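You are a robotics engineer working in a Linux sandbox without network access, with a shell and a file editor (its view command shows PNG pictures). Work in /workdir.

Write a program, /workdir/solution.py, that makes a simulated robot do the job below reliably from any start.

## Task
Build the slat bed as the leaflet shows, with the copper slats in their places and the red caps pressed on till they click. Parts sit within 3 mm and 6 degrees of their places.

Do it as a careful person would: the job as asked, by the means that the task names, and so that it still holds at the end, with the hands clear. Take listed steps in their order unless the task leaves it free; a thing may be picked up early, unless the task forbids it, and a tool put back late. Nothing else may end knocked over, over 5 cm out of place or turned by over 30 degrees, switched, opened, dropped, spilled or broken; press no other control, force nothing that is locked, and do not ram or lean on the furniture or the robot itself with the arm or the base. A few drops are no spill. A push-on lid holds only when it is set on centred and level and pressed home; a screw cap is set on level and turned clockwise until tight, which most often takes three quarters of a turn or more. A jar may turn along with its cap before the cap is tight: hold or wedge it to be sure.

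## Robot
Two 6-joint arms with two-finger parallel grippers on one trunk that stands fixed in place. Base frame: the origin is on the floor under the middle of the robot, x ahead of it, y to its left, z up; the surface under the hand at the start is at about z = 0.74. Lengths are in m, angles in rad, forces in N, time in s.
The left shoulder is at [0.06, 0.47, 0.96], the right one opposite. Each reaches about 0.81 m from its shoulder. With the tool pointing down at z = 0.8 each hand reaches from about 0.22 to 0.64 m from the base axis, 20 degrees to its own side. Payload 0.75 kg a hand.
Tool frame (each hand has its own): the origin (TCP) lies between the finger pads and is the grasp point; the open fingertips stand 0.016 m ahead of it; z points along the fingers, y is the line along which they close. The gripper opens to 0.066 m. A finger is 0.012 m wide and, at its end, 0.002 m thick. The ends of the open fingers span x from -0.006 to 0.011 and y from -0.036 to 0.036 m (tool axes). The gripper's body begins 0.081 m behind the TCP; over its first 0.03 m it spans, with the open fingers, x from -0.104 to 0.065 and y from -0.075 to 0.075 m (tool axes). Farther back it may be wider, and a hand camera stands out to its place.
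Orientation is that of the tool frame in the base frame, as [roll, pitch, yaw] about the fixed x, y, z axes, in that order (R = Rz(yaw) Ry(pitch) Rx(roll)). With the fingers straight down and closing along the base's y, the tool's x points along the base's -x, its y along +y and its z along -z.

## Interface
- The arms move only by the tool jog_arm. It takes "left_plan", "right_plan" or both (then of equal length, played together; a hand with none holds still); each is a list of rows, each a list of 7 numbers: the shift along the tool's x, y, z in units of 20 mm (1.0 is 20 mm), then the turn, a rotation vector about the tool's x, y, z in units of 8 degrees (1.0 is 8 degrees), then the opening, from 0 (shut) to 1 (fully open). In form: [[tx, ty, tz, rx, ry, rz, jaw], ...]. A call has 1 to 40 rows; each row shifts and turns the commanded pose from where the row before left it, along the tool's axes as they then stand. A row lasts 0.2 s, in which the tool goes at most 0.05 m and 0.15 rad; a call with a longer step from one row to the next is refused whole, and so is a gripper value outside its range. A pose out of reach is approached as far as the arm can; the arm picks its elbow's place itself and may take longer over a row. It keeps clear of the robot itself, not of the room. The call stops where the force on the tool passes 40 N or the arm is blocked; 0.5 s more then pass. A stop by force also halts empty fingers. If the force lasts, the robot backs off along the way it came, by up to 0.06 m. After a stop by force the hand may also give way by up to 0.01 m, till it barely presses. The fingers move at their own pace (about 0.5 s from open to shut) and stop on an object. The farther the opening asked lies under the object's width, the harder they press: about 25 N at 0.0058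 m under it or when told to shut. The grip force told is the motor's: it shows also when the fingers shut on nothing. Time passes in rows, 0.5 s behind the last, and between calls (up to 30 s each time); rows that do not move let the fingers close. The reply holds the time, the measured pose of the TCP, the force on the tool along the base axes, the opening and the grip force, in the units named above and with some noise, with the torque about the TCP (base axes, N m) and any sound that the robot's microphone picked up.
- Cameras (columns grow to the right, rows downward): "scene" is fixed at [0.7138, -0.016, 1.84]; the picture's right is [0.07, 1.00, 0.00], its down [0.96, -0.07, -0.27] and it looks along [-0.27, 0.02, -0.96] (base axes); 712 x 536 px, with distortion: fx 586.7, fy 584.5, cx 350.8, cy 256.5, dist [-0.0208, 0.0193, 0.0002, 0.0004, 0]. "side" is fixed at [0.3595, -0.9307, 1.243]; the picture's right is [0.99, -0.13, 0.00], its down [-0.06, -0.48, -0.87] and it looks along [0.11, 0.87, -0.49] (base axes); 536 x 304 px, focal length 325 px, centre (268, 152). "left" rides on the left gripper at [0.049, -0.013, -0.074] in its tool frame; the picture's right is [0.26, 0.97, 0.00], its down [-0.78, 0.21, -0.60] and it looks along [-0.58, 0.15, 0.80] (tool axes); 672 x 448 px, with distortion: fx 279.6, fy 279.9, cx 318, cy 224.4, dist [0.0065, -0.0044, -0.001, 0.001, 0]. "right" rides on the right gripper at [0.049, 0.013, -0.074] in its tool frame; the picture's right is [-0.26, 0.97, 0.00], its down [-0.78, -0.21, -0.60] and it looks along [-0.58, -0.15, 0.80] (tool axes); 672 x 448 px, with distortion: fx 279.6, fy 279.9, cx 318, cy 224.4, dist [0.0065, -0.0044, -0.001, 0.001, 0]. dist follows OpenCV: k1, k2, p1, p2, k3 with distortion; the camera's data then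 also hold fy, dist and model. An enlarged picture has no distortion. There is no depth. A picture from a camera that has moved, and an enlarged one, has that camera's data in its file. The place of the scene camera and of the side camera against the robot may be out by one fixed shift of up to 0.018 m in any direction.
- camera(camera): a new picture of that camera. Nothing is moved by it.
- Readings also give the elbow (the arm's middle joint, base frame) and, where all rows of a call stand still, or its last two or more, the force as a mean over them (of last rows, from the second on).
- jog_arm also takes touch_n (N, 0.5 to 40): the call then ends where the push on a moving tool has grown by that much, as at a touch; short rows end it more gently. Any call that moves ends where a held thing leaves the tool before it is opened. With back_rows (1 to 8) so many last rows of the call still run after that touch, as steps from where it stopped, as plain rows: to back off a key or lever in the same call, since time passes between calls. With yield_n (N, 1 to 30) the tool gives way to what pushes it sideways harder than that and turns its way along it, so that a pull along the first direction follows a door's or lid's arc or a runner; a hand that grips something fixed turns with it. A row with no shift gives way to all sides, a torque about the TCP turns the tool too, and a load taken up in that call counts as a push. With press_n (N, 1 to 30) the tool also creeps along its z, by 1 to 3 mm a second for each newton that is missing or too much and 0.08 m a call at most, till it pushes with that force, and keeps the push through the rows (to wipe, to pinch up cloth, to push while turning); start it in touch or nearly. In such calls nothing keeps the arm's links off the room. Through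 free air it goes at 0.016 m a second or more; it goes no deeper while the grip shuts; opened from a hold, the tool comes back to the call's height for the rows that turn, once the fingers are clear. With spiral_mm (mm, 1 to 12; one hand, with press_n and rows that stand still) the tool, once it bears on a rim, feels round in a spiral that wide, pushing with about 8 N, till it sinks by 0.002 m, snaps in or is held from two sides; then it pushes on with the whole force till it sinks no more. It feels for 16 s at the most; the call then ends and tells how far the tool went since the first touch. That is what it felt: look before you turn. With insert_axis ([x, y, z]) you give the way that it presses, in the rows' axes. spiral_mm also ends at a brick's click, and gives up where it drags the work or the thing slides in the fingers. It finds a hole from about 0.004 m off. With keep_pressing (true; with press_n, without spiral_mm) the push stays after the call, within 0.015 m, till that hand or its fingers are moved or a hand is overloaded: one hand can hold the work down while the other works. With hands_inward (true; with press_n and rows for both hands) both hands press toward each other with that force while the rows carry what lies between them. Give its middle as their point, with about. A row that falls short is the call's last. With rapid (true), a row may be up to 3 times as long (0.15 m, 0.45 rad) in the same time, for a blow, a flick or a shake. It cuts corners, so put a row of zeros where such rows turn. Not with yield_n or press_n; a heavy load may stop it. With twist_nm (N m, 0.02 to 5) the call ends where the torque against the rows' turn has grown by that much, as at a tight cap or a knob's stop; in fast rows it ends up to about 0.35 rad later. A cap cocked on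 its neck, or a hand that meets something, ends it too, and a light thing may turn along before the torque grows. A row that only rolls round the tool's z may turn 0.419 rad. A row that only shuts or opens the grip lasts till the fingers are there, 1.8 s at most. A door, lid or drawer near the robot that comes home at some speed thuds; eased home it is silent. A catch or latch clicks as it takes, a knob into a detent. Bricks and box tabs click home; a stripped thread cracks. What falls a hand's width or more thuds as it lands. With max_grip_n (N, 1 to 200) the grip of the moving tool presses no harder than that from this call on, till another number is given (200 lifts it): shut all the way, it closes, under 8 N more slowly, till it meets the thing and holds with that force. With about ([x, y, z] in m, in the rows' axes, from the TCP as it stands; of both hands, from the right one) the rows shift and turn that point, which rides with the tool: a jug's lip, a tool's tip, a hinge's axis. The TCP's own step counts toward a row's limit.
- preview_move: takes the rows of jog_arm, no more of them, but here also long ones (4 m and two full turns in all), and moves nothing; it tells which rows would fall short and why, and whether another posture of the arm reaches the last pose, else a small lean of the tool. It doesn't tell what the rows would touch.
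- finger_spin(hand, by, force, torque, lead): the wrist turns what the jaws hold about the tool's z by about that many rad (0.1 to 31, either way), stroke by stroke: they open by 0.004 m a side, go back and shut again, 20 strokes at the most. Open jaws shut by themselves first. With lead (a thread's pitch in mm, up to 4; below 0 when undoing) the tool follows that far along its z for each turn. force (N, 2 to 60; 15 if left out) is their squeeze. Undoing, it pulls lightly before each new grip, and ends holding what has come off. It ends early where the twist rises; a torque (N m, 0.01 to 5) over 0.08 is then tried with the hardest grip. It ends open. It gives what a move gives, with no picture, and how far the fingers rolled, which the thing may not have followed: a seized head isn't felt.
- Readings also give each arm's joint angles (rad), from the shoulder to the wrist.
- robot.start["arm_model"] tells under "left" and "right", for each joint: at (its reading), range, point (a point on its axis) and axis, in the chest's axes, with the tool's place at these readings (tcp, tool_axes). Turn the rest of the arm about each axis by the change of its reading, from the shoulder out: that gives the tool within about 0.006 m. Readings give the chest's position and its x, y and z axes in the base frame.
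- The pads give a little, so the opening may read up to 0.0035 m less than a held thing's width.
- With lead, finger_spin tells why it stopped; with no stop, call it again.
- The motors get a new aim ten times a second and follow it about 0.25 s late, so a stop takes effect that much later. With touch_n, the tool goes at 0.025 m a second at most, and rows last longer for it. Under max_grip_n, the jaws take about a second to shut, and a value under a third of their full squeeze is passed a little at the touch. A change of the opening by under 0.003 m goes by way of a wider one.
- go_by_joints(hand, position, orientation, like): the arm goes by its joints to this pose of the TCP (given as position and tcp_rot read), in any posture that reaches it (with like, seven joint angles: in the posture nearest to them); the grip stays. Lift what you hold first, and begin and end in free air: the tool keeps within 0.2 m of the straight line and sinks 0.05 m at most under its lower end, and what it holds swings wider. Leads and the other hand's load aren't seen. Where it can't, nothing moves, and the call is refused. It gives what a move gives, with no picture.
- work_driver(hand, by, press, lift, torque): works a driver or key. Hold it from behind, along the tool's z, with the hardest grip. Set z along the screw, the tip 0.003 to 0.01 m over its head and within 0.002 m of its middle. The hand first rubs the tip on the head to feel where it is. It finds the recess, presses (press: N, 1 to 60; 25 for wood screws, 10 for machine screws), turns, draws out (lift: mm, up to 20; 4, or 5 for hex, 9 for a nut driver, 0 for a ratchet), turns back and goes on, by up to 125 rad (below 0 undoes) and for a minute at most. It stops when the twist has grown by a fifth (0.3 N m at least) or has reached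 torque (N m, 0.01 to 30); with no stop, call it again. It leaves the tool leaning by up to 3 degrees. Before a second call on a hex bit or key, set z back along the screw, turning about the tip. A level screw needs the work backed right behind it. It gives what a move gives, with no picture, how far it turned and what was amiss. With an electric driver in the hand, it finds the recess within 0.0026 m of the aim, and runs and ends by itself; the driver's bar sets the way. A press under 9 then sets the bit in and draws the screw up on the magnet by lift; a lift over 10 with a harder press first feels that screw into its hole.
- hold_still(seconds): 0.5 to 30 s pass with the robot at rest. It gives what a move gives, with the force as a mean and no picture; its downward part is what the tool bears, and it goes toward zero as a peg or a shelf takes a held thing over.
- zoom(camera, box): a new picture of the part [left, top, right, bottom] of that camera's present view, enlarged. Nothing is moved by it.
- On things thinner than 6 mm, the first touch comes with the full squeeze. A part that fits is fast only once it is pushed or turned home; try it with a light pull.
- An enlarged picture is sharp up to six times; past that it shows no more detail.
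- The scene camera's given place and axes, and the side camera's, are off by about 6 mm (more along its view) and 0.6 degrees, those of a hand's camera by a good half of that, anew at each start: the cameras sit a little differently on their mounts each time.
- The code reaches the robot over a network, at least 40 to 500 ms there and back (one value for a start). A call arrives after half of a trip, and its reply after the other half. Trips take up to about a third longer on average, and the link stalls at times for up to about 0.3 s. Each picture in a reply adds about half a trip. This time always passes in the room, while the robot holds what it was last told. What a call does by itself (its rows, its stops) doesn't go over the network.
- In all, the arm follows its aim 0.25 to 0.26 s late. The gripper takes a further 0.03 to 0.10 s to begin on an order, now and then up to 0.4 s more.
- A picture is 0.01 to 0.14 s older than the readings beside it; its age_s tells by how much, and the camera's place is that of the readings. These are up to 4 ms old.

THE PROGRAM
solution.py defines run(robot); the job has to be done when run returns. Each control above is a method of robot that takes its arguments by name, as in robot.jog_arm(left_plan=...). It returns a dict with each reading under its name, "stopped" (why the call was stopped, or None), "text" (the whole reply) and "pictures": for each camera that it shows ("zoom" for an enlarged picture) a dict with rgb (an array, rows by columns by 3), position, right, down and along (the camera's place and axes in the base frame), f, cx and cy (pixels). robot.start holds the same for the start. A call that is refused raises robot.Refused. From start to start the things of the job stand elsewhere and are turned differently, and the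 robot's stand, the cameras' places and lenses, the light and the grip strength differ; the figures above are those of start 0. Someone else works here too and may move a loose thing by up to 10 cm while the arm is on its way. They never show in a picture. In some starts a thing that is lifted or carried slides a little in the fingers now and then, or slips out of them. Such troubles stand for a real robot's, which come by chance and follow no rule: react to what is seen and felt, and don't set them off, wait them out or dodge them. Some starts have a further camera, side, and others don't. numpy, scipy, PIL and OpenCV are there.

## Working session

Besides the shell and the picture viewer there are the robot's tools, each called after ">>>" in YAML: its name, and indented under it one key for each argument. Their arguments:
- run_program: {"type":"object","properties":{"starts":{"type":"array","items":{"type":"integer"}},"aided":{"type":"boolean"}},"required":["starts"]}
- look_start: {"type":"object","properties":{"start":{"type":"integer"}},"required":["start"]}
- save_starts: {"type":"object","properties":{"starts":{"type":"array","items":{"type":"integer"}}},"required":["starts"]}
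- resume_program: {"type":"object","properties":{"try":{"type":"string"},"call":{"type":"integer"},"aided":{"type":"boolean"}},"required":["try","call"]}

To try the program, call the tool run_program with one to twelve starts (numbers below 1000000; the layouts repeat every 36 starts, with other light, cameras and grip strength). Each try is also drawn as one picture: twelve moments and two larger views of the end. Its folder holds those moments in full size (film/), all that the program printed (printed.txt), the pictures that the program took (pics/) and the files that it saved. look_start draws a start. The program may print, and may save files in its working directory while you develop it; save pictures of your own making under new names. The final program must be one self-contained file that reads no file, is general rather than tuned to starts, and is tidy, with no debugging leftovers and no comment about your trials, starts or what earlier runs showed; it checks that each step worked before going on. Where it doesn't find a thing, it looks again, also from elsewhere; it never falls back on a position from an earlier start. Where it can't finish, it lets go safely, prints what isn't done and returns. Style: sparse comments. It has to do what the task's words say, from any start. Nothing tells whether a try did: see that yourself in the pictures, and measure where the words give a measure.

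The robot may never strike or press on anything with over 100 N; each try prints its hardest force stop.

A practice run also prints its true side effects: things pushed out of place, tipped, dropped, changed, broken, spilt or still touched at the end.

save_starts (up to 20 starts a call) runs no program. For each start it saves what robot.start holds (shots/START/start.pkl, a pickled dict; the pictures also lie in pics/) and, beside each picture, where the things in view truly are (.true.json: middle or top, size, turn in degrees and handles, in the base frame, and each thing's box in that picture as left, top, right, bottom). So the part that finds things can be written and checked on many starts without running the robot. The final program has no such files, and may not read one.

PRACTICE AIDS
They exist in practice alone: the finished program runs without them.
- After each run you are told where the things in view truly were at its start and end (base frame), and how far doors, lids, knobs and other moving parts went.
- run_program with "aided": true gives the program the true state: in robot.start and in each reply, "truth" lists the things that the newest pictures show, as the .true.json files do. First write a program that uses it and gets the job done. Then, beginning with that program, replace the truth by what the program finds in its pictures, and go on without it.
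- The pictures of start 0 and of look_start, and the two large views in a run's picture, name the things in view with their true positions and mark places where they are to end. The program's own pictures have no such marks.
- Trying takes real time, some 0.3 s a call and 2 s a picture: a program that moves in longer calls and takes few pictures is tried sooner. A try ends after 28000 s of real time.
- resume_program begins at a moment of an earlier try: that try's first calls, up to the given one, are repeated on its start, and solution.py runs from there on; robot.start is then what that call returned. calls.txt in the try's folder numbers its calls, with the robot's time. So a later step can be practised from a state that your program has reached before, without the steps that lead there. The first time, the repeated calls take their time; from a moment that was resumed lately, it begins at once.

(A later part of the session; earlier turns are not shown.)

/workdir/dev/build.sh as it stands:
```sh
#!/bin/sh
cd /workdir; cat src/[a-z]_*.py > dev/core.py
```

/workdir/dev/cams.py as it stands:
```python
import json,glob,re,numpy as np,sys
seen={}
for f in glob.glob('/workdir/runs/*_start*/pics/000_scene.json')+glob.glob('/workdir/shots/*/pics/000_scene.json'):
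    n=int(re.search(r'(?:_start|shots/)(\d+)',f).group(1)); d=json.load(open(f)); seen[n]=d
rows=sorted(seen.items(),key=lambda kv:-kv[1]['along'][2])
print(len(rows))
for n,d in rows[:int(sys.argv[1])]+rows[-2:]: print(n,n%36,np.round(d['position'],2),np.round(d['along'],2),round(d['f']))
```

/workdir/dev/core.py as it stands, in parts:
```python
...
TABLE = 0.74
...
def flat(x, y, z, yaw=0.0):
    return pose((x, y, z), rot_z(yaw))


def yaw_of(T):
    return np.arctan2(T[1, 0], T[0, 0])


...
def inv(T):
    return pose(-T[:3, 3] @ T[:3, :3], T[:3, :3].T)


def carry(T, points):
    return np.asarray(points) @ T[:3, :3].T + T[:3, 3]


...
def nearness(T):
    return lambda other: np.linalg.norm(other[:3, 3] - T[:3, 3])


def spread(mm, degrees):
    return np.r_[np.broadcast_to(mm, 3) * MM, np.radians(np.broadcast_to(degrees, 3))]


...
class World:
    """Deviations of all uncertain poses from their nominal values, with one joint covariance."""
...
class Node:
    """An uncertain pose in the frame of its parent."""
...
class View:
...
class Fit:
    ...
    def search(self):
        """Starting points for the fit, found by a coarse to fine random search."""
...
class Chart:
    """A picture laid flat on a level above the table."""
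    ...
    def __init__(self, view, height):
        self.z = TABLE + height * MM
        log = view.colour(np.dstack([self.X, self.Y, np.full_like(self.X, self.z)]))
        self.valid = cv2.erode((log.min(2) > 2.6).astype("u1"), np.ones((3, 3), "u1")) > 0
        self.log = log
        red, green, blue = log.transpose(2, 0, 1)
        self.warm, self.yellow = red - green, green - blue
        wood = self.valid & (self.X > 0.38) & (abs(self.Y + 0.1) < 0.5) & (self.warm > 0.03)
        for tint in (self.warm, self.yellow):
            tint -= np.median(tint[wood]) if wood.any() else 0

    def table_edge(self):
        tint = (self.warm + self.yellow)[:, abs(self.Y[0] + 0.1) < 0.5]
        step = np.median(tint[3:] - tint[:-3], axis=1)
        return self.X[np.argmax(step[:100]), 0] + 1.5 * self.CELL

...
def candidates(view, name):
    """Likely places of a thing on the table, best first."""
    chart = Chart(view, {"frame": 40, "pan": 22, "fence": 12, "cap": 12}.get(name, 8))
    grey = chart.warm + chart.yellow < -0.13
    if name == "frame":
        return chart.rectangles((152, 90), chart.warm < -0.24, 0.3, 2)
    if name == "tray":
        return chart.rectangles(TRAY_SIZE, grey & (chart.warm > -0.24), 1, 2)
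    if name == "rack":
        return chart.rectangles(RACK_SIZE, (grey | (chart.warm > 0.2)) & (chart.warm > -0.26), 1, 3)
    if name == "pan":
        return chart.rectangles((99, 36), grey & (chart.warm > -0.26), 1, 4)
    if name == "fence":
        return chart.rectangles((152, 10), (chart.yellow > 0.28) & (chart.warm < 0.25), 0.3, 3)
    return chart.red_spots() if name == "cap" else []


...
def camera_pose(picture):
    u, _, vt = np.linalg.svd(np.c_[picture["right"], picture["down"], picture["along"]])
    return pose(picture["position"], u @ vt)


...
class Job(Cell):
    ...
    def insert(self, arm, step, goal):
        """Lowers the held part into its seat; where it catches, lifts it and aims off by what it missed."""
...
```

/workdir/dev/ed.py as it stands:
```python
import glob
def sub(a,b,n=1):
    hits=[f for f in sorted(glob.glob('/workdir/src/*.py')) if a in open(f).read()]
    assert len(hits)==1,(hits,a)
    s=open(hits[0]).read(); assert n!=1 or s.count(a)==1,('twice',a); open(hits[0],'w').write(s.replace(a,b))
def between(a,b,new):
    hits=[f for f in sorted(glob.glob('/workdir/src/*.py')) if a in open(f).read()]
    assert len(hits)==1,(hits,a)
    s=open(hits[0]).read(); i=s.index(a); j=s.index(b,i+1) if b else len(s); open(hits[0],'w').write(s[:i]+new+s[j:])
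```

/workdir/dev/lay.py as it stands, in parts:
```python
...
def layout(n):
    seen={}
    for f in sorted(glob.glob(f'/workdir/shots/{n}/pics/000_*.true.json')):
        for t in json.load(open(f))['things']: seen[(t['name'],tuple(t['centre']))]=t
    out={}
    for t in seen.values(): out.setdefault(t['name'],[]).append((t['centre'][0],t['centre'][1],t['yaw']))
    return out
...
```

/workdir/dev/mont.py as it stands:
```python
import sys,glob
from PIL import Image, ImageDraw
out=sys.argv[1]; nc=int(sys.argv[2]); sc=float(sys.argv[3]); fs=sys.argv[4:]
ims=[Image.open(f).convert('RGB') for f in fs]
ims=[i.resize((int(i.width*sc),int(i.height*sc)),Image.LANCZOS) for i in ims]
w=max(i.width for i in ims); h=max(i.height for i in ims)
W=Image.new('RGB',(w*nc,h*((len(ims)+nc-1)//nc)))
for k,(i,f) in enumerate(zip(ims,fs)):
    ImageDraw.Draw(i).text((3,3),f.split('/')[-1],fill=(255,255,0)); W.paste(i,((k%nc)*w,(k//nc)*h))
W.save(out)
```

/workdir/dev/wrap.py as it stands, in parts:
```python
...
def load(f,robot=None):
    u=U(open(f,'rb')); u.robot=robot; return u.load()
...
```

```bash
cd /workdir; python dev/cams.py 6
```

```text
125
244 28 [-0.   -0.89  1.42] [ 0.47  0.6  -0.65] 609
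280 28 [-0.04 -1.12  1.73] [ 0.33  0.63 -0.7 ] 728
1002 30 [ 0.24 -0.82  1.57] [ 0.23  0.61 -0.76] 458
21 21 [ 0.07 -0.05  1.8 ] [ 0.38  0.07 -0.92] 556
1009 1 [ 0.2  -0.25  1.84] [ 0.34  0.16 -0.93] 664
1010 2 [ 0.13 -0.21  1.8 ] [ 0.33  0.16 -0.93] 581
460 28 [ 0.51 -0.15  1.88] [-0.07  0.01 -1.  ] 585
4 4 [0.62 0.06 1.9 ] [-0.04  0.04 -1.  ] 480
```

>>> save_starts:
  starts: [1038,1074,1110,1146,1182,1218,1036,1072,1108,1144,1012,1013,1014,1015,1016,1017,1018,1019,1020,1021]

```text
shots/1038: start.pkl, pics/000_scene.true.json, pics/000_right.true.json, pics/000_left.true.json, pics/000_side.true.json
shots/1074: start.pkl, pics/000_scene.true.json, pics/000_right.true.json, pics/000_left.true.json, pics/000_side.true.json
shots/1110: start.pkl, pics/000_scene.true.json, pics/000_right.true.json, pics/000_left.true.json, pics/000_side.true.json
shots/1146: start.pkl, pics/000_scene.true.json, pics/000_right.true.json, pics/000_left.true.json, pics/000_side.true.json
shots/1182: start.pkl, pics/000_scene.true.json, pics/000_right.true.json, pics/000_left.true.json, pics/000_side.true.json
shots/1218: start.pkl, pics/000_scene.true.json, pics/000_right.true.json, pics/000_left.true.json, pics/000_side.true.json
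shots/1036: start.pkl, pics/000_scene.true.json, pics/000_right.true.json, pics/000_left.true.json, pics/000_side.true.json
shots/1072: start.pkl, pics/000_scene.true.json, pics/000_right.true.json, pics/000_left.true.json, pics/000_side.true.json
shots/1108: start.pkl, pics/000_scene.true.json, pics/000_right.true.json, pics/000_left.true.json, pics/000_side.true.json
shots/1144: start.pkl, pics/000_scene.true.json, pics/000_right.true.json, pics/000_left.true.json, pics/000_side.true.json
shots/1012: start.pkl, pics/000_scene.true.json, pics/000_right.true.json, pics/000_left.true.json, pics/000_side.true.json
shots/1013: start.pkl, pics/000_scene.true.json, pics/000_right.true.json, pics/000_left.true.json, pics/000_side.true.json
shots/1014: start.pkl, pics/000_scene.true.json, pics/000_right.true.json, pics/000_left.true.json, pics/000_side.true.json
shots/1015: start.pkl, pics/000_scene.true.json, pics/000_right.true.json, pics/000_left.true.json, pics/000_side.true.json
shots/1016: start.pkl, pics/000_scene.true.json, pics/000_right.true.json, pics/000_left.true.json, pics/000_side.true.json
shots/1017: start.pkl, pics/000_scene.true.json, pics/000_right.true.json, pics/000_left.true.json, pics/000_side.true.json
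shots/1018: start.pkl, pics/000_scene.true.json, pics/000_right.true.json, pics/000_left.true.json, pics/000_side.true.json
shots/1019: start.pkl, pics/000_scene.true.json, pics/000_right.true.json, pics/000_left.true.json, pics/000_side.true.json
shots/1020: start.pkl, pics/000_scene.true.json, pics/000_right.true.json, pics/000_left.true.json, pics/000_side.true.json
shots/1021: start.pkl, pics/000_scene.true.json, pics/000_right.true.json, pics/000_left.true.json, pics/000_side.true.json
```

>>> save_starts:
  starts: [1022,1023,1024,1025,1026,1027,1028,1029,1030,1031,1032,1033,1034,1035,1037,1039,1040,1041,1042,1043]

```text
shots/1022: start.pkl, pics/000_scene.true.json, pics/000_right.true.json, pics/000_left.true.json, pics/000_side.true.json
shots/1023: start.pkl, pics/000_scene.true.json, pics/000_right.true.json, pics/000_left.true.json, pics/000_side.true.json
shots/1024: start.pkl, pics/000_scene.true.json, pics/000_right.true.json, pics/000_left.true.json, pics/000_side.true.json
shots/1025: start.pkl, pics/000_scene.true.json, pics/000_right.true.json, pics/000_left.true.json, pics/000_side.true.json
shots/1026: start.pkl, pics/000_scene.true.json, pics/000_right.true.json, pics/000_left.true.json, pics/000_side.true.json
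shots/1027: start.pkl, pics/000_scene.true.json, pics/000_right.true.json, pics/000_left.true.json, pics/000_side.true.json
shots/1028: start.pkl, pics/000_scene.true.json, pics/000_right.true.json, pics/000_left.true.json, pics/000_side.true.json
shots/1029: start.pkl, pics/000_scene.true.json, pics/000_right.true.json, pics/000_left.true.json, pics/000_side.true.json
shots/1030: start.pkl, pics/000_scene.true.json, pics/000_right.true.json, pics/000_left.true.json, pics/000_side.true.json
shots/1031: start.pkl, pics/000_scene.true.json, pics/000_right.true.json, pics/000_left.true.json, pics/000_side.true.json
shots/1032: start.pkl, pics/000_scene.true.json, pics/000_right.true.json, pics/000_left.true.json, pics/000_side.true.json
shots/1033: start.pkl, pics/000_scene.true.json, pics/000_right.true.json, pics/000_left.true.json, pics/000_side.true.json
shots/1034: start.pkl, pics/000_scene.true.json, pics/000_right.true.json, pics/000_left.true.json, pics/000_side.true.json
shots/1035: start.pkl, pics/000_scene.true.json, pics/000_right.true.json, pics/000_left.true.json, pics/000_side.true.json
shots/1037: start.pkl, pics/000_scene.true.json, pics/000_right.true.json, pics/000_left.true.json, pics/000_side.true.json
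shots/1039: start.pkl, pics/000_scene.true.json, pics/000_right.true.json, pics/000_left.true.json, pics/000_side.true.json
shots/1040: start.pkl, pics/000_scene.true.json, pics/000_right.true.json, pics/000_left.true.json, pics/000_side.true.json
shots/1041: start.pkl, pics/000_scene.true.json, pics/000_right.true.json, pics/000_left.true.json, pics/000_side.true.json
shots/1042: start.pkl, pics/000_scene.true.json, pics/000_right.true.json, pics/000_left.true.json, pics/000_side.true.json
shots/1043: start.pkl, pics/000_scene.true.json, pics/000_right.true.json, pics/000_left.true.json, pics/000_side.true.json
```

```bash
cd /workdir; python dev/cams.py 9; python dev/mont.py /tmp/m.png 2 1 shots/244/pics/000_scene.png shots/280/pics/000_scene.png shots/1002/pics/000_scene.png shots/244/pics/000_side.png
```

```text
165
244 28 [-0.   -0.89  1.42] [ 0.47  0.6  -0.65] 609
280 28 [-0.04 -1.12  1.73] [ 0.33  0.63 -0.7 ] 728
1002 30 [ 0.24 -0.82  1.57] [ 0.23  0.61 -0.76] 458
21 21 [ 0.07 -0.05  1.8 ] [ 0.38  0.07 -0.92] 556
1146 30 [ 0.05 -0.46  2.13] [ 0.29  0.25 -0.92] 726
1016 8 [ 0.23 -0.27  1.8 ] [ 0.3   0.23 -0.93] 604
1009 1 [ 0.2  -0.25  1.84] [ 0.34  0.16 -0.93] 664
1010 2 [ 0.13 -0.21  1.8 ] [ 0.33  0.16 -0.93] 581
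180 0 [ 0.24 -0.34  1.8 ] [ 0.2   0.31 -0.93] 489
460 28 [ 0.51 -0.15  1.88] [-0.07  0.01 -1.  ] 585
4 4 [0.62 0.06 1.9 ] [-0.04  0.04 -1.  ] 480
```

View /tmp/m.png

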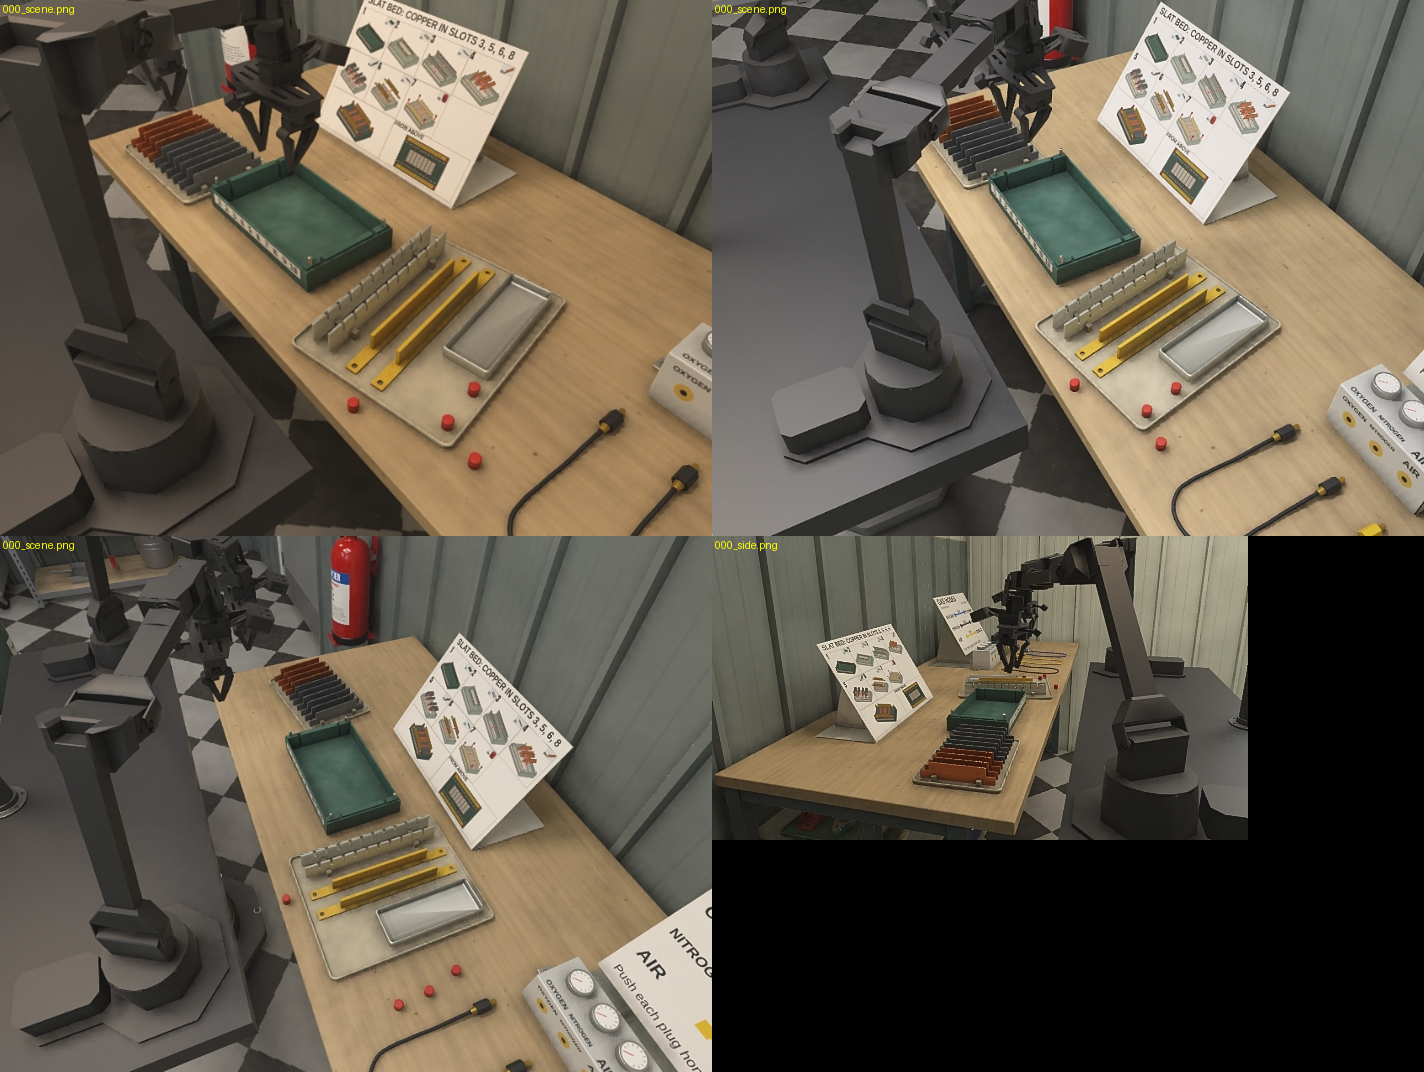

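```bash
cd /workdir; sed -n 1,280p src/c_arm.py
```

```text
# ---------------------------------------------------------------- arms

UPPER_ARM, ELBOW_SET, FOREARM, WRIST_TO_TOOL = 0.3, 0.0596, 0.3, 0.1997
JOINT_LOW = np.array([-2.9, -1.2, 0.42, -2.2, 0.22, -2.95])
JOINT_HIGH = np.array([2.9, 1.195, 2.75, 2.2, 2.1, 2.95])
FLEX = spread(0.6, 0.15)        # what the model of an arm leaves unexplained in any one posture
JITTER = spread(0.15, 0.06)     # and what it leaves unexplained in any one picture
GIVE = np.array([4, 4.2, 3.8, 8, 8, 8]) * MM      # rad that the joints yield per N m
PAD = np.array([3, 0, 10]) * MM
ROW = np.repeat([0.02, np.radians(8)], 3)
PLATE, COLUMN = (0.131, 0.13, -0.123), 0.115      # the trunk from a shoulder: its plate's corner, an arm's foot
SLIGHT = np.array([0.6, 1.5, 1.5, 1.5, 1.5, 1.5]) * MM      # joint moves that are not worth making


def links(q):
    """Poses of upper arm, forearm and tool, from the shoulder."""
    upper = rot_z(q[0]) @ rot_y(q[1])
    fore = upper @ rot_y(q[2])
    tool = fore @ rot_z(q[3]) @ rot_y(q[4]) @ rot_z(q[5])
    elbow = upper @ (ELBOW_SET, 0, UPPER_ARM)
    return pose(R=upper), pose(elbow, fore), pose(elbow + FOREARM * fore[:, 2] + WRIST_TO_TOOL * tool[:, 2], tool)


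def joint_axes(q, base):
    """Twists of the tool (velocity at the world's origin, spin) per turn of each joint."""
    upper, fore, tool = (base @ T for T in links(q))
    spins = np.array([base[:3, 2], upper[:3, 1], fore[:3, 1], fore[:3, 2],
                      fore[:3, :3] @ rot_z(q[3])[:, 1], tool[:3, 2]])
    pivots = [base[:3, 3]] * 2 + [fore[:3, 3]] + [tool[:3, 3] - WRIST_TO_TOOL * tool[:3, 2]] * 3
    return np.vstack([np.cross(pivots, spins).T, spins.T])


def posture(T):
    """Joint angles, elbow up, for a tool pose given from the shoulder; None out of reach."""
    x, y, z = T[:3, 3] - WRIST_TO_TOOL * T[:3, 2]
    upper, kink = np.hypot(ELBOW_SET, UPPER_ARM), np.arctan2(ELBOW_SET, UPPER_ARM)
    cosine = (x * x + y * y + z * z - upper ** 2 - FOREARM ** 2) / (2 * upper * FOREARM)
    if abs(cosine) > 1:
        return None
    bend, waist = np.arccos(cosine), np.arctan2(y, x)
    lift = np.arctan2(np.hypot(x, y), z) - np.arctan2(FOREARM * np.sin(bend), upper + FOREARM * cosine) - kink
    M = (rot_z(waist) @ rot_y(lift + bend + kink)).T @ T[:3, :3]
    return np.array([waist, lift, bend + kink, np.arctan2(M[1, 2], M[0, 2]), np.arccos(np.clip(M[2, 2], -1, 1)),
                     np.arctan2(M[2, 1], -M[2, 0])])


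def trail(q, weight=0):
    """How far the joints end from their aims when they came upward (first row) or downward in angle."""
    out = np.sin(q[1] + 0.2)
    torque = -weight * joint_axes(q, pose(-links(q)[2][:3, 3]))[2]
    return MM * (np.array([[-1.6, 3 + 6 * out, 1.7, -1.5, 1, -1.4], [1.6, 17 + 27 * out, 12, 1.5, 3.8, 1.4]])
                 + torque * [[0, 2.2, 3.8, 8, 8, 0], [0, 6.3, 3.8, 8, 8, 0]])


def eased(steps):
    return (1 - np.cos(np.pi * np.arange(1, steps + 1) / steps)) / 2


class Joints(Node):
    """The chain from shoulder to tool; its deviations are the errors of the joint readings."""
    q = np.zeros(6)

    @property
    def error(self):
        return self.world.x[self.slots]

    @property
    def local(self):
        return links(self.q + self.error)[2]

    def axes(self):
        return joint_axes(self.q + self.error, self.parent.T)


def camera_pose(picture):
    u, _, vt = np.linalg.svd(np.c_[picture["right"], picture["down"], picture["along"]])
    return pose(picture["position"], u @ vt)


class Arm:
    def __init__(self, world, start, side):
        self.side, self.outward = side, 1 if side == "left" else -1
        self.signs = np.array([-1, 1, 1, -1, 1, -1]) if side == "left" else np.ones(6)
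        self.shoulder = np.add(start["chest position"], start["arm_model"][side]["point"][1])
        self.base = Node(world, pose(self.shoulder), spread(6, 0.8))
        self.joints = Joints(world, pose(), np.array([15, 20, 20, 40, 50, 50]) * MM, self.base)
        self.tool = Node(world, pose(), FLEX, self.joints)
        self.pads = Node(world, pose(PAD), spread(0, 0), self.tool)
        self.joints.q = self.angles(start)
        self.aim_at(self.q)
        mount = inv(pose(self.shoulder) @ links(self.q)[2]) @ camera_pose(start["pictures"][side])
        self.camera = Node(world, mount, spread(3, 0.45), self.tool)
        self.rest = np.array([1.45 * self.outward, -0.2, 1.85, 0, 1.4, 0])
        self.opening = self.asked = FULL_OPENING
        self.held, self.grip, self.busy = None, None, False

    @property
    def q(self):
        return self.joints.q

    @property
    def T(self):
        return self.tool.T

    @property
    def lost(self):
        """Whether the fingers have shut further than what they held allows."""
        return self.held is not None and self.opening < self.grip.width / 3

    def angles(self, reply):
        """The coarse joint readings, made to agree with the finer reading of the tool's position."""
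        q = np.delete(reply[self.side + "_joint angles"], 2) * self.signs
        at = links(q)[2][:3, 3]
        return q + np.linalg.pinv(joint_axes(q, pose(-at))[:3]) @ (reply[self.side + "_position"] - self.shoulder - at)

    def update(self, reply):
        q = self.angles(reply)
        self.tool.fade(np.exp(-np.linalg.norm(q - self.q) / 0.5), FLEX)
        self.joints.q, self.opening = q, reply[self.side + "_opening"]

    def aim_at(self, q):
        self.aim, self.command = q, links(q)[2]

    def solve(self, T, spare=0.0):
        q = posture(inv(self.base.T) @ T @ inv(self.tool.local))
        if q is not None:
            q = q - self.joints.error
            if (q > JOINT_LOW + spare).all() and (q < JOINT_HIGH - spare).all() \
                    and q[2] > JOINT_LOW[2] + min(5 * spare, 0.15) \
                    and (spare < 0 or T[0, 3] > 0.38 or self.off_trunk(q)):
                return q
        return None

    def off_trunk(self, q):
        points = carry(links(q)[2], np.vstack([HAND.skin[::2], finger_shape(66).vertices])) * (1, self.outward, 1)
        return (points > PLATE).any(1).all() and np.linalg.norm(points[:, :2], axis=1).min() > COLUMN

    def need(self, T):
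        q = self.solve(T, -0.02)
        if q is None:
            raise Trouble(f"the {self.side} hand cannot reach {T[:3, 3].round(3)}")
        return q

    def drawn_in(self, T):
        """The pose, brought nearer to the shoulder if it lies just out of reach."""
        inward = (self.shoulder - T[:3, 3]) * (1, 1, 0)
        poses = (pose(d * inward / np.linalg.norm(inward)) @ T for d in np.arange(0, 0.06, 0.003))
        return next((P for P in poses if self.solve(P, 0.002) is not None), T)

    def bodies(self, q=None, opening=None, loaded=True):
        base = self.base.T
        upper, fore, tool = (base @ T for T in links((self.q if q is None else q) + self.joints.error))
        tool = tool @ self.tool.local
        out = gripper(tool, self.opening if opening is None else opening) + [(LINK, fore), (LINK, upper)]
        if self.held and loaded:
            out.append((self.held.shape, tool @ inv(self.T) @ self.held.T))
        return out

    def line(self, *poses, start=None):
        """Postures along straight lines from the tool's pose through these."""
        out = []
        for A, B in zip([self.T if start is None else start, *poses], poses):
            move = untwist(inv(A) @ B)
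            length = max(np.linalg.norm(move[:3]), np.linalg.norm(move[3:]) / 5)
            out += [self.need(A @ twist(share * move)) for share in eased(1 + int(np.sqrt(length / 0.002)))]
        return out

    def swing(self, first, last):
        """Postures from one to another, the arm tipped up where anything would hang too low."""
        steps = 2 + int(np.abs((last - first) * (1.8, 1.8, 1.2, 1, 1, 1)).max() / 0.1)
        floor = min(CRUISE, *(lowest(self.bodies(q)) for q in (first, last)))
        out = []
        for share in eased(steps):
            q = first + share * (last - first)
            for _ in range(3):
                bodies = self.bodies(q)
                short = floor - lowest(bodies)
                if short > MM:
                    q = q - (0, short / max(0.3, np.linalg.norm(bodies[0][1][:2, 3] - self.shoulder[:2])), 0, 0, 0, 0)
            out.append(q)
        return out

    def lead(self, postures):
        """Aims that lead each joint by as much as friction and weight make it trail."""
        at, lag, way, out = self.q, self.q - self.aim, np.zeros(6), []
        for q in postures:
            moving = (abs(q - at) > SLIGHT) | ((q - at) * way > 0)
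            way = np.where(moving, np.sign(q - at), way)
            lag = np.where(moving, np.where(way > 0, *trail(q, self.held.kind.weight if self.held else 0)), lag)
            at = np.where(moving, q, at)
            out.append(at - lag)
        return out

    def rows(self, aims):
        """Steps of jog_arm, without the jaw, through the aims. The robot takes them to two decimals."""
        out = []
        for aim in aims:
            for count in itertools.count(1):
                poses = [links(self.aim + (aim - self.aim) * i / count)[2] for i in range(count + 1)]
                steps = np.array([untwist(inv(A) @ B) for A, B in zip(poses, poses[1:])])
                if (np.linalg.norm(steps.reshape(-1, 2, 3), axis=2) < (0.048, 0.145)).all():
                    break
            for T in poses[1:]:
                row = (untwist(inv(self.command) @ T) / ROW).round(2)
                self.command = self.command @ twist(row * ROW)
                out.append(row.tolist())
            self.aim = aim
        return out

    def miss(self, T, marks):
        """Level and upright distance of points that ride on the tool from where they lie at a pose."""
        error = carry(self.T, marks) - carry(T, marks)
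        return np.linalg.norm(error[:, :2], axis=1).max(), abs(error[:, 2]).max()

    def lookout(self, tool):
        """The pose from which the hand looks at a grip before it goes down to it."""
        T = backed(tool, 0.075)
        if self.solve(T) is None:
            T = raised(backed(tool, 0.03), 0.05)
        return self.drawn_in(raised(T, max(0, CRUISE - lowest(gripper(T, FULL_OPENING)))))

    def viewpoints(self, target, distances, elevations, swings, rolls=(0,)):
        """Postures from which the hand's camera looks between the fingers at the target."""
        eye = self.camera.local[:3, 3]
        sight = (0, 0, -0.005) - eye
        sight /= np.linalg.norm(sight)
        axis = np.cross(sight, (0, 0, 1))
        straighten = twist(np.r_[0, 0, 0, axis / np.linalg.norm(axis) * np.arccos(sight[2])])[:3, :3]
        bearing = np.arctan2(*(target - self.shoulder)[1::-1])
        for distance, elevation, swing, roll in itertools.product(distances, elevations, swings, rolls):
            R = pointing(bearing + np.radians(swing), np.radians(90 - elevation)) @ rot_z(np.radians(roll))
            T = pose(target - distance * R[:, 2] - R @ straighten @ eye, R @ straighten)
            q = self.solve(T, 0.08)
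            if q is not None and T[0, 3] > 0.18 and lowest(self.bodies(q, FULL_OPENING)) > CRUISE + 0.015:
                yield q


def gripper(T, opening):
    return [(finger_shape(int(np.ceil(opening / MM))), T), (HAND, T)]


# ---------------------------------------------------------------- grips

LEANS = (-30, -20, -10, 0, 10, 20, 28, 35, 42, 48)

# at: pose of the part, turned as the grip sees it
Hold = namedtuple("Hold", "cost grip at tool q")


class Grip:
    """A pose of the tool in the frame of a part."""

    def __init__(self, T, spot, cost=0.0):
        self.T, self.spot, self.cost = T, spot, cost
        self.width, self.wide = spot.width * MM, (spot.width + spot.wide) * MM
        self.proper = not spot.roll


@functools.lru_cache(None)
def grips(kind):
    out = []
    for spot in kind.spots:
        for offset, wall, lean in itertools.product(spot.offsets, spot.walls, LEANS):
            R = pointing(spot.heading, np.radians(lean))
            tip = spot.tip - min(R[2] @ (x, 0, 16.5) for x in (-3, 10))
            T = pose(R=rot_x(spot.roll)) @ pose((offset * MM - R[0] @ PAD, wall * MM - R[1] @ PAD, tip * MM), R)
            slant = (2 if spot.push else 0.7) * (lean / 40) ** 2 + 1.5 * (lean > 45)
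            off_centre = (offset / 45) ** 2 if kind.shape is not FRAME else 0
            out.append(Grip(T, spot, spot.cost + slant + off_centre))
    return out


def strain(q):
    """Cost of a posture near the ends of the arm's ranges, at full stretch or with a straight wrist."""
    excess = np.maximum(0, [(q[1] - 1.03) / 0.2, (0.85 - q[2]) / 0.3, (0.6 - q[4]) / 0.3,
                            abs(q[3]) - 1.1, abs(q[5]) - 2.3])
    return excess @ excess
```

```bash
cd /workdir; cat dev/lay.py | head -30; cat > dev/t72.py <<'EOF'
"""candidates against truth on start pictures"""
import sys,pickle; sys.path.insert(0,'/workdir/dev')
from core import *; from lay import layout
class R:
    class Refused(Exception): pass
def truth(n):
    L=layout(n%36); P=lambda a:flat(a[0],a[1],TABLE,np.radians(a[2])); c1=max(L['slat comb'],key=lambda a:a[1]); S=np.array(L['steel slat']+L['copper slat'])
    return dict(frame=[P(L['slat frame'][0])],tray=[P(c1)@flat(0,-.1075,0)],rack=[P((*S[:,:2].mean(0),S[0,2]))],pan=[P(L['slag pan'][0])],fence=[P(f) for f in L['fence']])
if __name__=='__main__':
  for n in map(int,sys.argv[1:]):
    r=R(); r.start=pickle.load(open(f'/workdir/shots/{n}/start.pkl','rb')); j=Job(r); v=View(j.pictures['scene'],j.scene)
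    print(n,'edge %.3f'%Chart(v,0).table_edge(),'caps',[np.round(T[:2,3],2).tolist() for T in candidates(v,'cap')])
    for name,Ts in truth(n).items():
        C=candidates(v,name); out=[]
        for T in C:
            G=min(Ts,key=nearness(T)); out.append('(%.0f %.0f %.0f)'%(*(T-G)[:2,3]*1e3,(np.degrees(yaw_of(T)-yaw_of(G))+90)%180-90))
        print('  ',name,*out)
EOF
sh dev/build.sh; python dev/t72.py 244 280 1002 21 1146
```

```text
import json,glob,numpy as np,pickle
def layout(n):
    seen={}
    for f in sorted(glob.glob(f'/workdir/shots/{n}/pics/000_*.true.json')):
        for t in json.load(open(f))['things']: seen[(t['name'],tuple(t['centre']))]=t
    out={}
    for t in seen.values(): out.setdefault(t['name'],[]).append((t['centre'][0],t['centre'][1],t['yaw']))
    return out
if __name__=='__main__':
  for n in range(36):
    L=layout(n); sl=sorted(L['steel slat']+L['copper slat'],key=lambda a:a[1])
    print(n,'F',L['slat frame'],'P',L.get('slag pan'),'C',sorted(L['slat comb'],key=lambda a:-a[1]),'E',sorted(L['fence'],key=lambda a:-a[1]),'S',len(sl),sl[0],sl[-1])
244 edge 0.266 caps [[0.38, -0.61], [0.44, -0.6], [0.3, -0.52], [0.37, -0.67]]
   frame (10 13 0) (9 -143 -1)
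   tray (-27 1005 -9) (-146 1002 -19)
   rack (9 26 -0) (59 59 85) (200 315 72)
   pan (9 3 0) (-128 688 -9) (-131 729 -8) (-24 1013 75)
   fence (6 5 0) (6 5 0) (2 -18 14)
280 edge 0.266 caps [[0.44, -0.58], [0.38, -0.6], [0.81, 0.43], [0.37, -0.66], [0.3, -0.5]]
   frame (12 28 -1) (12 -128 -1)
   tray (11 18 0) (-111 688 -14)
   rack (13 29 -0) (-140 226 34) (3 372 38)
   pan (7 16 -2) (-125 727 -9) (-122 644 -12) (-189 991 -80)
   fence (6 17 0) (5 17 0) (4 27 -6)
1002 edge 0.260 caps [[0.46, -0.64], [0.28, -0.38], [0.4, -0.64], [0.52, -0.62]]
   frame (-9 -11 0) (44 -93 76)
   tray (-8 3 0) (19 974 -2)
   rack (-11 -2 -0) (-20 285 82) (-104 -687 82)
   pan (-11 -3 -2) (9 681 8) (15 636 8) (1 734 6)
   fence (-11 1 0) (-11 1 0) (-11 18 -9)
21 edge 0.272 caps [[0.3, -0.28], [0.4, -0.51], [0.45, -0.53]]
   frame (5 3 -0) (48 86 4)
   tray (5 8 -2) (83 201 75)
   rack (11 -4 -2) (72 95 -26) (43 -662 84)
   pan (8 7 2) (-53 678 8) (25 751 88) (26 319 -2)
   fence (7 3 0) (7 6 0) (160 3 0)
1146 edge 0.275 caps [[0.3, -0.38], [0.54, -0.62], [0.42, -0.64], [0.48, -0.64]]
   frame (13 9 0) (24 -75 22)
   tray (13 -3 0) (110 978 39)
   rack (16 14 -0) (20 289 44) (5 -656 -11)
   pan (16 4 2) (-209 350 52) (34 1080 -45) (35 706 3)
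   fence (13 4 0) (13 4 0) (14 -19 10)
```

```bash
cd /workdir; ls runs/039_start244/pics | grep -v "zoom\|json" | tr '\n' ' '; cat > dev/t73.py <<'EOF'
import sys,pickle,glob,json,re; sys.path.insert(0,'/workdir/dev')
from core import *; from t72 import truth,R
from multiprocessing import Pool
def one(n):
    r=R(); r.start=pickle.load(open(f'/workdir/shots/{n}/start.pkl','rb')); j=Job(r); v=View(j.pictures['scene'],j.scene); c=Chart(v,8); T=truth(n)['tray'][0]
    L=abs(carry(inv(T),np.dstack([c.X,c.Y,c.X*0+TABLE]).reshape(-1,3)))[:,:2]; m=(L<(.16,.13)).all(1).reshape(c.X.shape)&c.valid
    ring=((L<(.2,.17)).all(1)&~(L<(.18,.15)).all(1)).reshape(c.X.shape)&c.valid&(c.X>.33)
    s=c.warm+c.yellow; C=candidates(v,'tray'); k=next((i for i,G in enumerate(C) if nearness(T)(G)<.045),-1)
    return n,k,np.percentile(s[m],[20,50,70]).round(2).tolist(),np.percentile(c.warm[m],[10,50]).round(2).tolist(),np.percentile(s[ring],[20,50]).round(2).tolist()
if __name__=='__main__':
    N=sorted(int(d.split('/')[-1]) for d in glob.glob('/workdir/shots/*') if d.split('/')[-1].isdigit())
    with Pool(2) as p: O=p.map(one,N)
    O.sort(key=lambda o:-o[2][1])
    print(len(O)); [print(o) for o in O[:8]+O[-3:]]; print('bad',[o for o in O if o[1]!=0])
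EOF
python dev/t73.py; cd runs/039_start244/pics; python /workdir/dev/mont.py /tmp/m.png 2 0.8 $(ls 0[23]*_left.png 0[23]*_right.png)
```

```text
000_left.png 000_right.png 000_scene.png 000_side.png 004_scene.png 005_scene.png 014_scene.png 026_left.png 031_left.png 036_right.png 041_right.png 96
(244, -1, [-0.1, -0.05, 0.07], [-0.09, -0.03], [0.09, 0.12])
(1004, -1, [-0.18, -0.1, -0.08], [-0.1, -0.05], [0.06, 0.08])
(25, 1, [-0.2, -0.13, -0.11], [-0.11, -0.06], [0.05, 0.06])
(11, 1, [-0.28, -0.14, -0.12], [-0.12, -0.07], [-0.23, 0.03])
(31, 0, [-0.15, -0.14, -0.11], [-0.07, -0.06], [-0.01, 0.02])
(280, 0, [-0.2, -0.15, 0.01], [-0.12, -0.06], [-0.07, -0.01])
(1020, 0, [-0.23, -0.15, -0.09], [-0.11, -0.07], [0.0, 0.02])
(1025, 0, [-0.3, -0.15, -0.12], [-0.11, -0.07], [-0.29, 0.04])
(1026, 0, [-0.27, -0.2, -0.17], [-0.13, -0.08], [-0.03, -0.01])
(33, 0, [-0.28, -0.21, -0.2], [-0.13, -0.09], [-0.03, -0.01])
(1072, 0, [-0.36, -0.34, -0.27], [-0.14, -0.12], [-0.36, -0.01])
bad [(244, -1, [-0.1, -0.05, 0.07], [-0.09, -0.03], [0.09, 0.12]), (1004, -1, [-0.18, -0.1, -0.08], [-0.1, -0.05], [0.06, 0.08]), (25, 1, [-0.2, -0.13, -0.11], [-0.11, -0.06], [0.05, 0.06]), (11, 1, [-0.28, -0.14, -0.12], [-0.12, -0.07], [-0.23, 0.03]), (424, 1, [-0.21, -0.17, -0.12], [-0.13, -0.07], [-0.18, -0.02])]
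```

View /tmp/m.png

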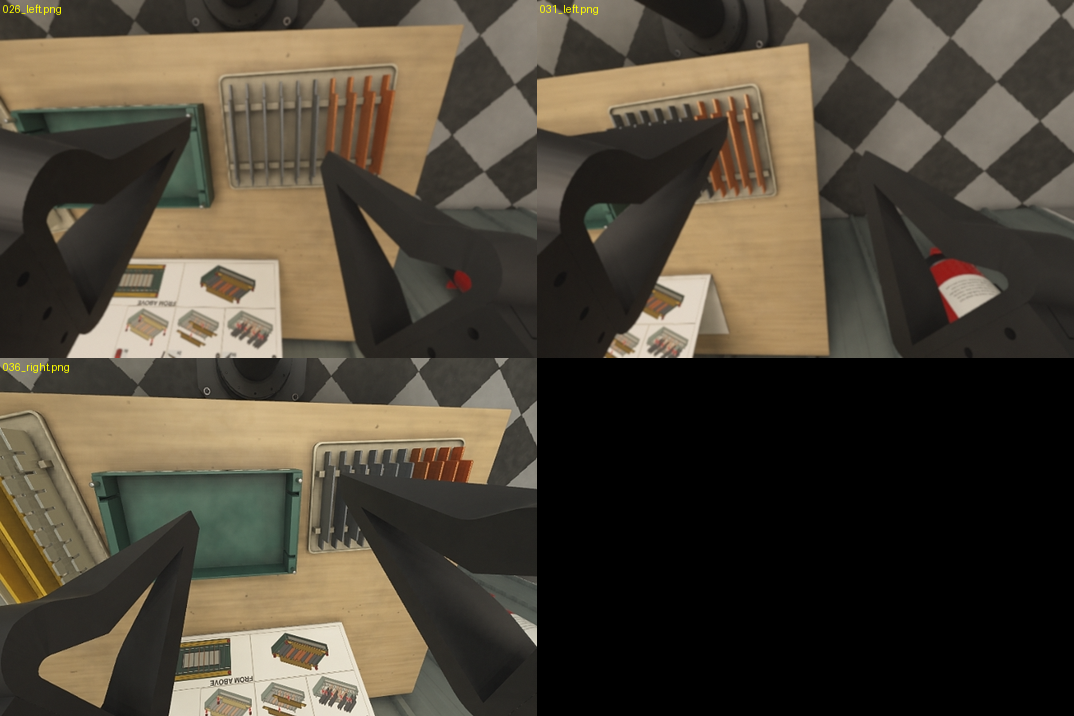

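```bash
cd /workdir; cat > /tmp/e5.py <<'EOF'
from ed import *
sub('''        wood = self.valid & (self.X > 0.38) & (abs(self.Y + 0.1) < 0.5) & (self.warm > 0.03)
        for tint in (self.warm, self.yellow):
            tint -= np.median(tint[wood]) if wood.any() else 0
''','''        brown, region = red - blue, self.valid & (self.X > 0.33) & (self.X < 0.75) & (abs(self.Y + 0.1) < 0.6)
        if region.any():        # tints count from that of the table's wood
            level = np.percentile(brown[region], 75, method="nearest")
            for _ in range(5):
                wood = region & (abs(brown - level) < 0.05)
                level = brown[wood].mean()
            for tint in (self.warm, self.yellow):
                tint -= np.median(tint[wood])
''')
EOF
PYTHONPATH=$PYTHONPATH:dev python /tmp/e5.py && sh dev/build.sh; python dev/t73.py; python -c "import numpy; print(numpy.__version__)"
```

```text
96
(280, 0, [-0.2, -0.15, 0.01], [-0.12, -0.07], [-0.07, -0.01])
(31, 0, [-0.18, -0.16, -0.14], [-0.08, -0.07], [-0.04, -0.01])
(1020, 0, [-0.24, -0.16, -0.1], [-0.12, -0.07], [-0.01, 0.01])
(0, 0, [-0.25, -0.17, -0.15], [-0.13, -0.08], [-0.02, 0.0])
(7, 0, [-0.23, -0.17, -0.14], [-0.12, -0.07], [-0.02, 0.0])
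(34, 0, [-0.23, -0.17, -0.14], [-0.13, -0.07], [-0.02, 0.0])
(244, 0, [-0.22, -0.17, -0.05], [-0.14, -0.08], [-0.03, -0.01])
(1006, 0, [-0.24, -0.17, -0.14], [-0.13, -0.08], [-0.02, -0.0])
(1025, 0, [-0.36, -0.21, -0.18], [-0.13, -0.09], [-0.34, -0.02])
(21, 0, [-0.35, -0.22, -0.19], [-0.13, -0.09], [-0.09, -0.0])
(1072, 0, [-0.36, -0.34, -0.27], [-0.14, -0.12], [-0.36, -0.01])
bad [(424, 1, [-0.23, -0.19, -0.14], [-0.14, -0.08], [-0.2, -0.04])]
2.3.5
```

```bash
cd /workdir; grep -n "brown" src/b_vision.py | head -3; cat > dev/t74.py <<'EOF'
"""rank of the true place among the candidates, on start pictures and parked pictures"""
import os; os.environ['OMP_NUM_THREADS']=os.environ['OPENBLAS_NUM_THREADS']='1'
import sys,pickle,glob,json,re; sys.path.insert(0,'/workdir/dev')
from core import *; from t72 import truth,R
from multiprocessing import Pool
CAPS=pickle.load(open('/workdir/dev/caps.pkl','rb'))
def view(f):
    d=json.load(open(f[:-4]+'.json')); d['rgb']=cv2.imread(f)[...,::-1].copy(); w=World()
    return View(d,Node(w,camera_pose(d),spread(1,1)))
def one(a):
    n,f=a; v=view(f); out={}
    for name,Ts in truth(n).items():
        C=candidates(v,name)
        for i,T in enumerate(Ts):
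            out[name+str(i)]=next((k for k,G in enumerate(C) if nearness(T)(G)<(.04 if name!='fence' else .035) and abs((np.degrees(yaw_of(T)-yaw_of(G))+90)%180-90)<5),-1)
    out['caps']=len(candidates(v,'cap')); out['edge']=Chart(v,0).table_edge()
    return n,out
if __name__=='__main__':
    F={}
    for f in sorted(glob.glob('/workdir/runs/0[2-9]*_start*/pics/005_scene.png')): F[int(re.search(r'_start(\d+)',f).group(1))]=f
    F.pop(244,0); A=list(F.items())+[(n,f'/workdir/shots/{n}/pics/000_scene.png') for n in (244,280,1002,1004,424,1020,1146,1016,1009,1010,1025,1006)]
    with Pool(2) as p: O=p.map(one,A)
    print(len(O))
    for k in O[0][1]:
        if k=='edge': print(k,[(n,round(o[k],3)) for n,o in O if min(abs(o[k]-e) for e in (.225,.275,.325,.375))>.02])
        elif k=='caps': print(k,[(n,o[k]) for n,o in O if o[k]!=4])
        else: print(k,'missed',[n for n,o in O if o[k]<0],'late',[(n,o[k]) for n,o in O if o[k]>(k[:2]=='fe')*2])
EOF
time python dev/t74.py; sed -i 's/grey = chart.warm + chart.yellow < -0.13/grey = chart.warm + chart.yellow < -0.1/' src/b_vision.py; sh dev/build.sh; python dev/t74.py
```

```text
363:        brown, region = red - blue, self.valid & (self.X > 0.33) & (self.X < 0.75) & (abs(self.Y + 0.1) < 0.6)
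365:            level = np.percentile(brown[region], 75, method="nearest")
367:                wood = region & (abs(brown - level) < 0.05)
81
frame0 missed [239] late []
tray0 missed [239] late [(424, 1)]
rack0 missed [239, 424] late [(222, 1)]
pan0 missed [239] late [(77, 1), (78, 1), (127, 1), (154, 1), (51, 1), (209, 1), (199, 1), (240, 1), (242, 1), (1006, 1)]
fence0 missed [239] late []
fence1 missed [] late []
caps [(77, 6), (78, 5), (121, 5), (123, 5), (125, 6), (126, 5), (127, 5), (157, 6), (161, 5), (59, 5), (129, 5), (51, 5), (61, 5), (64, 5), (70, 5), (95, 5), (193, 5), (206, 5), (209, 5), (211, 5), (221, 5), (224, 5), (232, 5), (234, 5), (235, 5), (237, 7), (239, 5), (240, 5), (241, 5), (242, 5), (243, 5), (280, 5), (1004, 5), (424, 5), (1016, 5)]
edge [(154, np.float64(0.254)), (56, np.float64(0.254)), (70, np.float64(0.35)), (76, np.float64(0.353)), (180, np.float64(0.254)), (211, np.float64(0.254)), (213, np.float64(0.248)), (239, np.float64(0.188)), (240, np.float64(0.305)), (242, np.float64(0.254)), (1016, np.float64(0.305))]
81
frame0 missed [239] late []
tray0 missed [239] late []
rack0 missed [239, 424] late [(222, 1)]
pan0 missed [239] late [(77, 1), (78, 1), (127, 1), (154, 1), (51, 1), (209, 1), (199, 1), (40, 1), (240, 1), (242, 1), (1146, 1), (1006, 1)]
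fence0 missed [239] late []
fence1 missed [] late []
caps [(77, 6), (78, 5), (121, 5), (123, 5), (125, 6), (126, 5), (127, 5), (157, 6), (161, 5), (59, 5), (129, 5), (51, 5), (61, 5), (64, 5), (70, 5), (95, 5), (193, 5), (206, 5), (209, 5), (211, 5), (221, 5), (224, 5), (232, 5), (234, 5), (235, 5), (237, 7), (239, 5), (240, 5), (241, 5), (242, 5), (243, 5), (280, 5), (1004, 5), (424, 5), (1016, 5)]
edge [(154, np.float64(0.254)), (56, np.float64(0.254)), (70, np.float64(0.35)), (76, np.float64(0.353)), (180, np.float64(0.254)), (211, np.float64(0.254)), (213, np.float64(0.248)), (239, np.float64(0.188)), (240, np.float64(0.305)), (242, np.float64(0.254)), (1016, np.float64(0.305))]
real	3m54.267s
user	6m52.167s
sys	0m7.589s
```

```bash
cd /workdir; grep -n "grey = " src/b_vision.py; cat runs/039_start239/pics/005_scene.json; python dev/mont.py /tmp/m.png 2 0.8 runs/039_start239/pics/005_scene.png shots/424/pics/000_scene.png
```

```text
427:    grey = chart.warm + chart.yellow < -0.1
{"position": [0.0647, 0.2301, 2.1533], "right": [-0.6869, -0.7267, 0.0], "down": [-0.6865, 0.6489, -0.3281], "along": [0.2385, -0.2254, -0.9446], "f": 728.2, "cx": 350.8, "cy": 256.5, "fy": 725.5, "dist": [-0.0208, 0.0193, 0.0002, 0.0004, 0], "model": "radial", "age_s": 0.085}
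```

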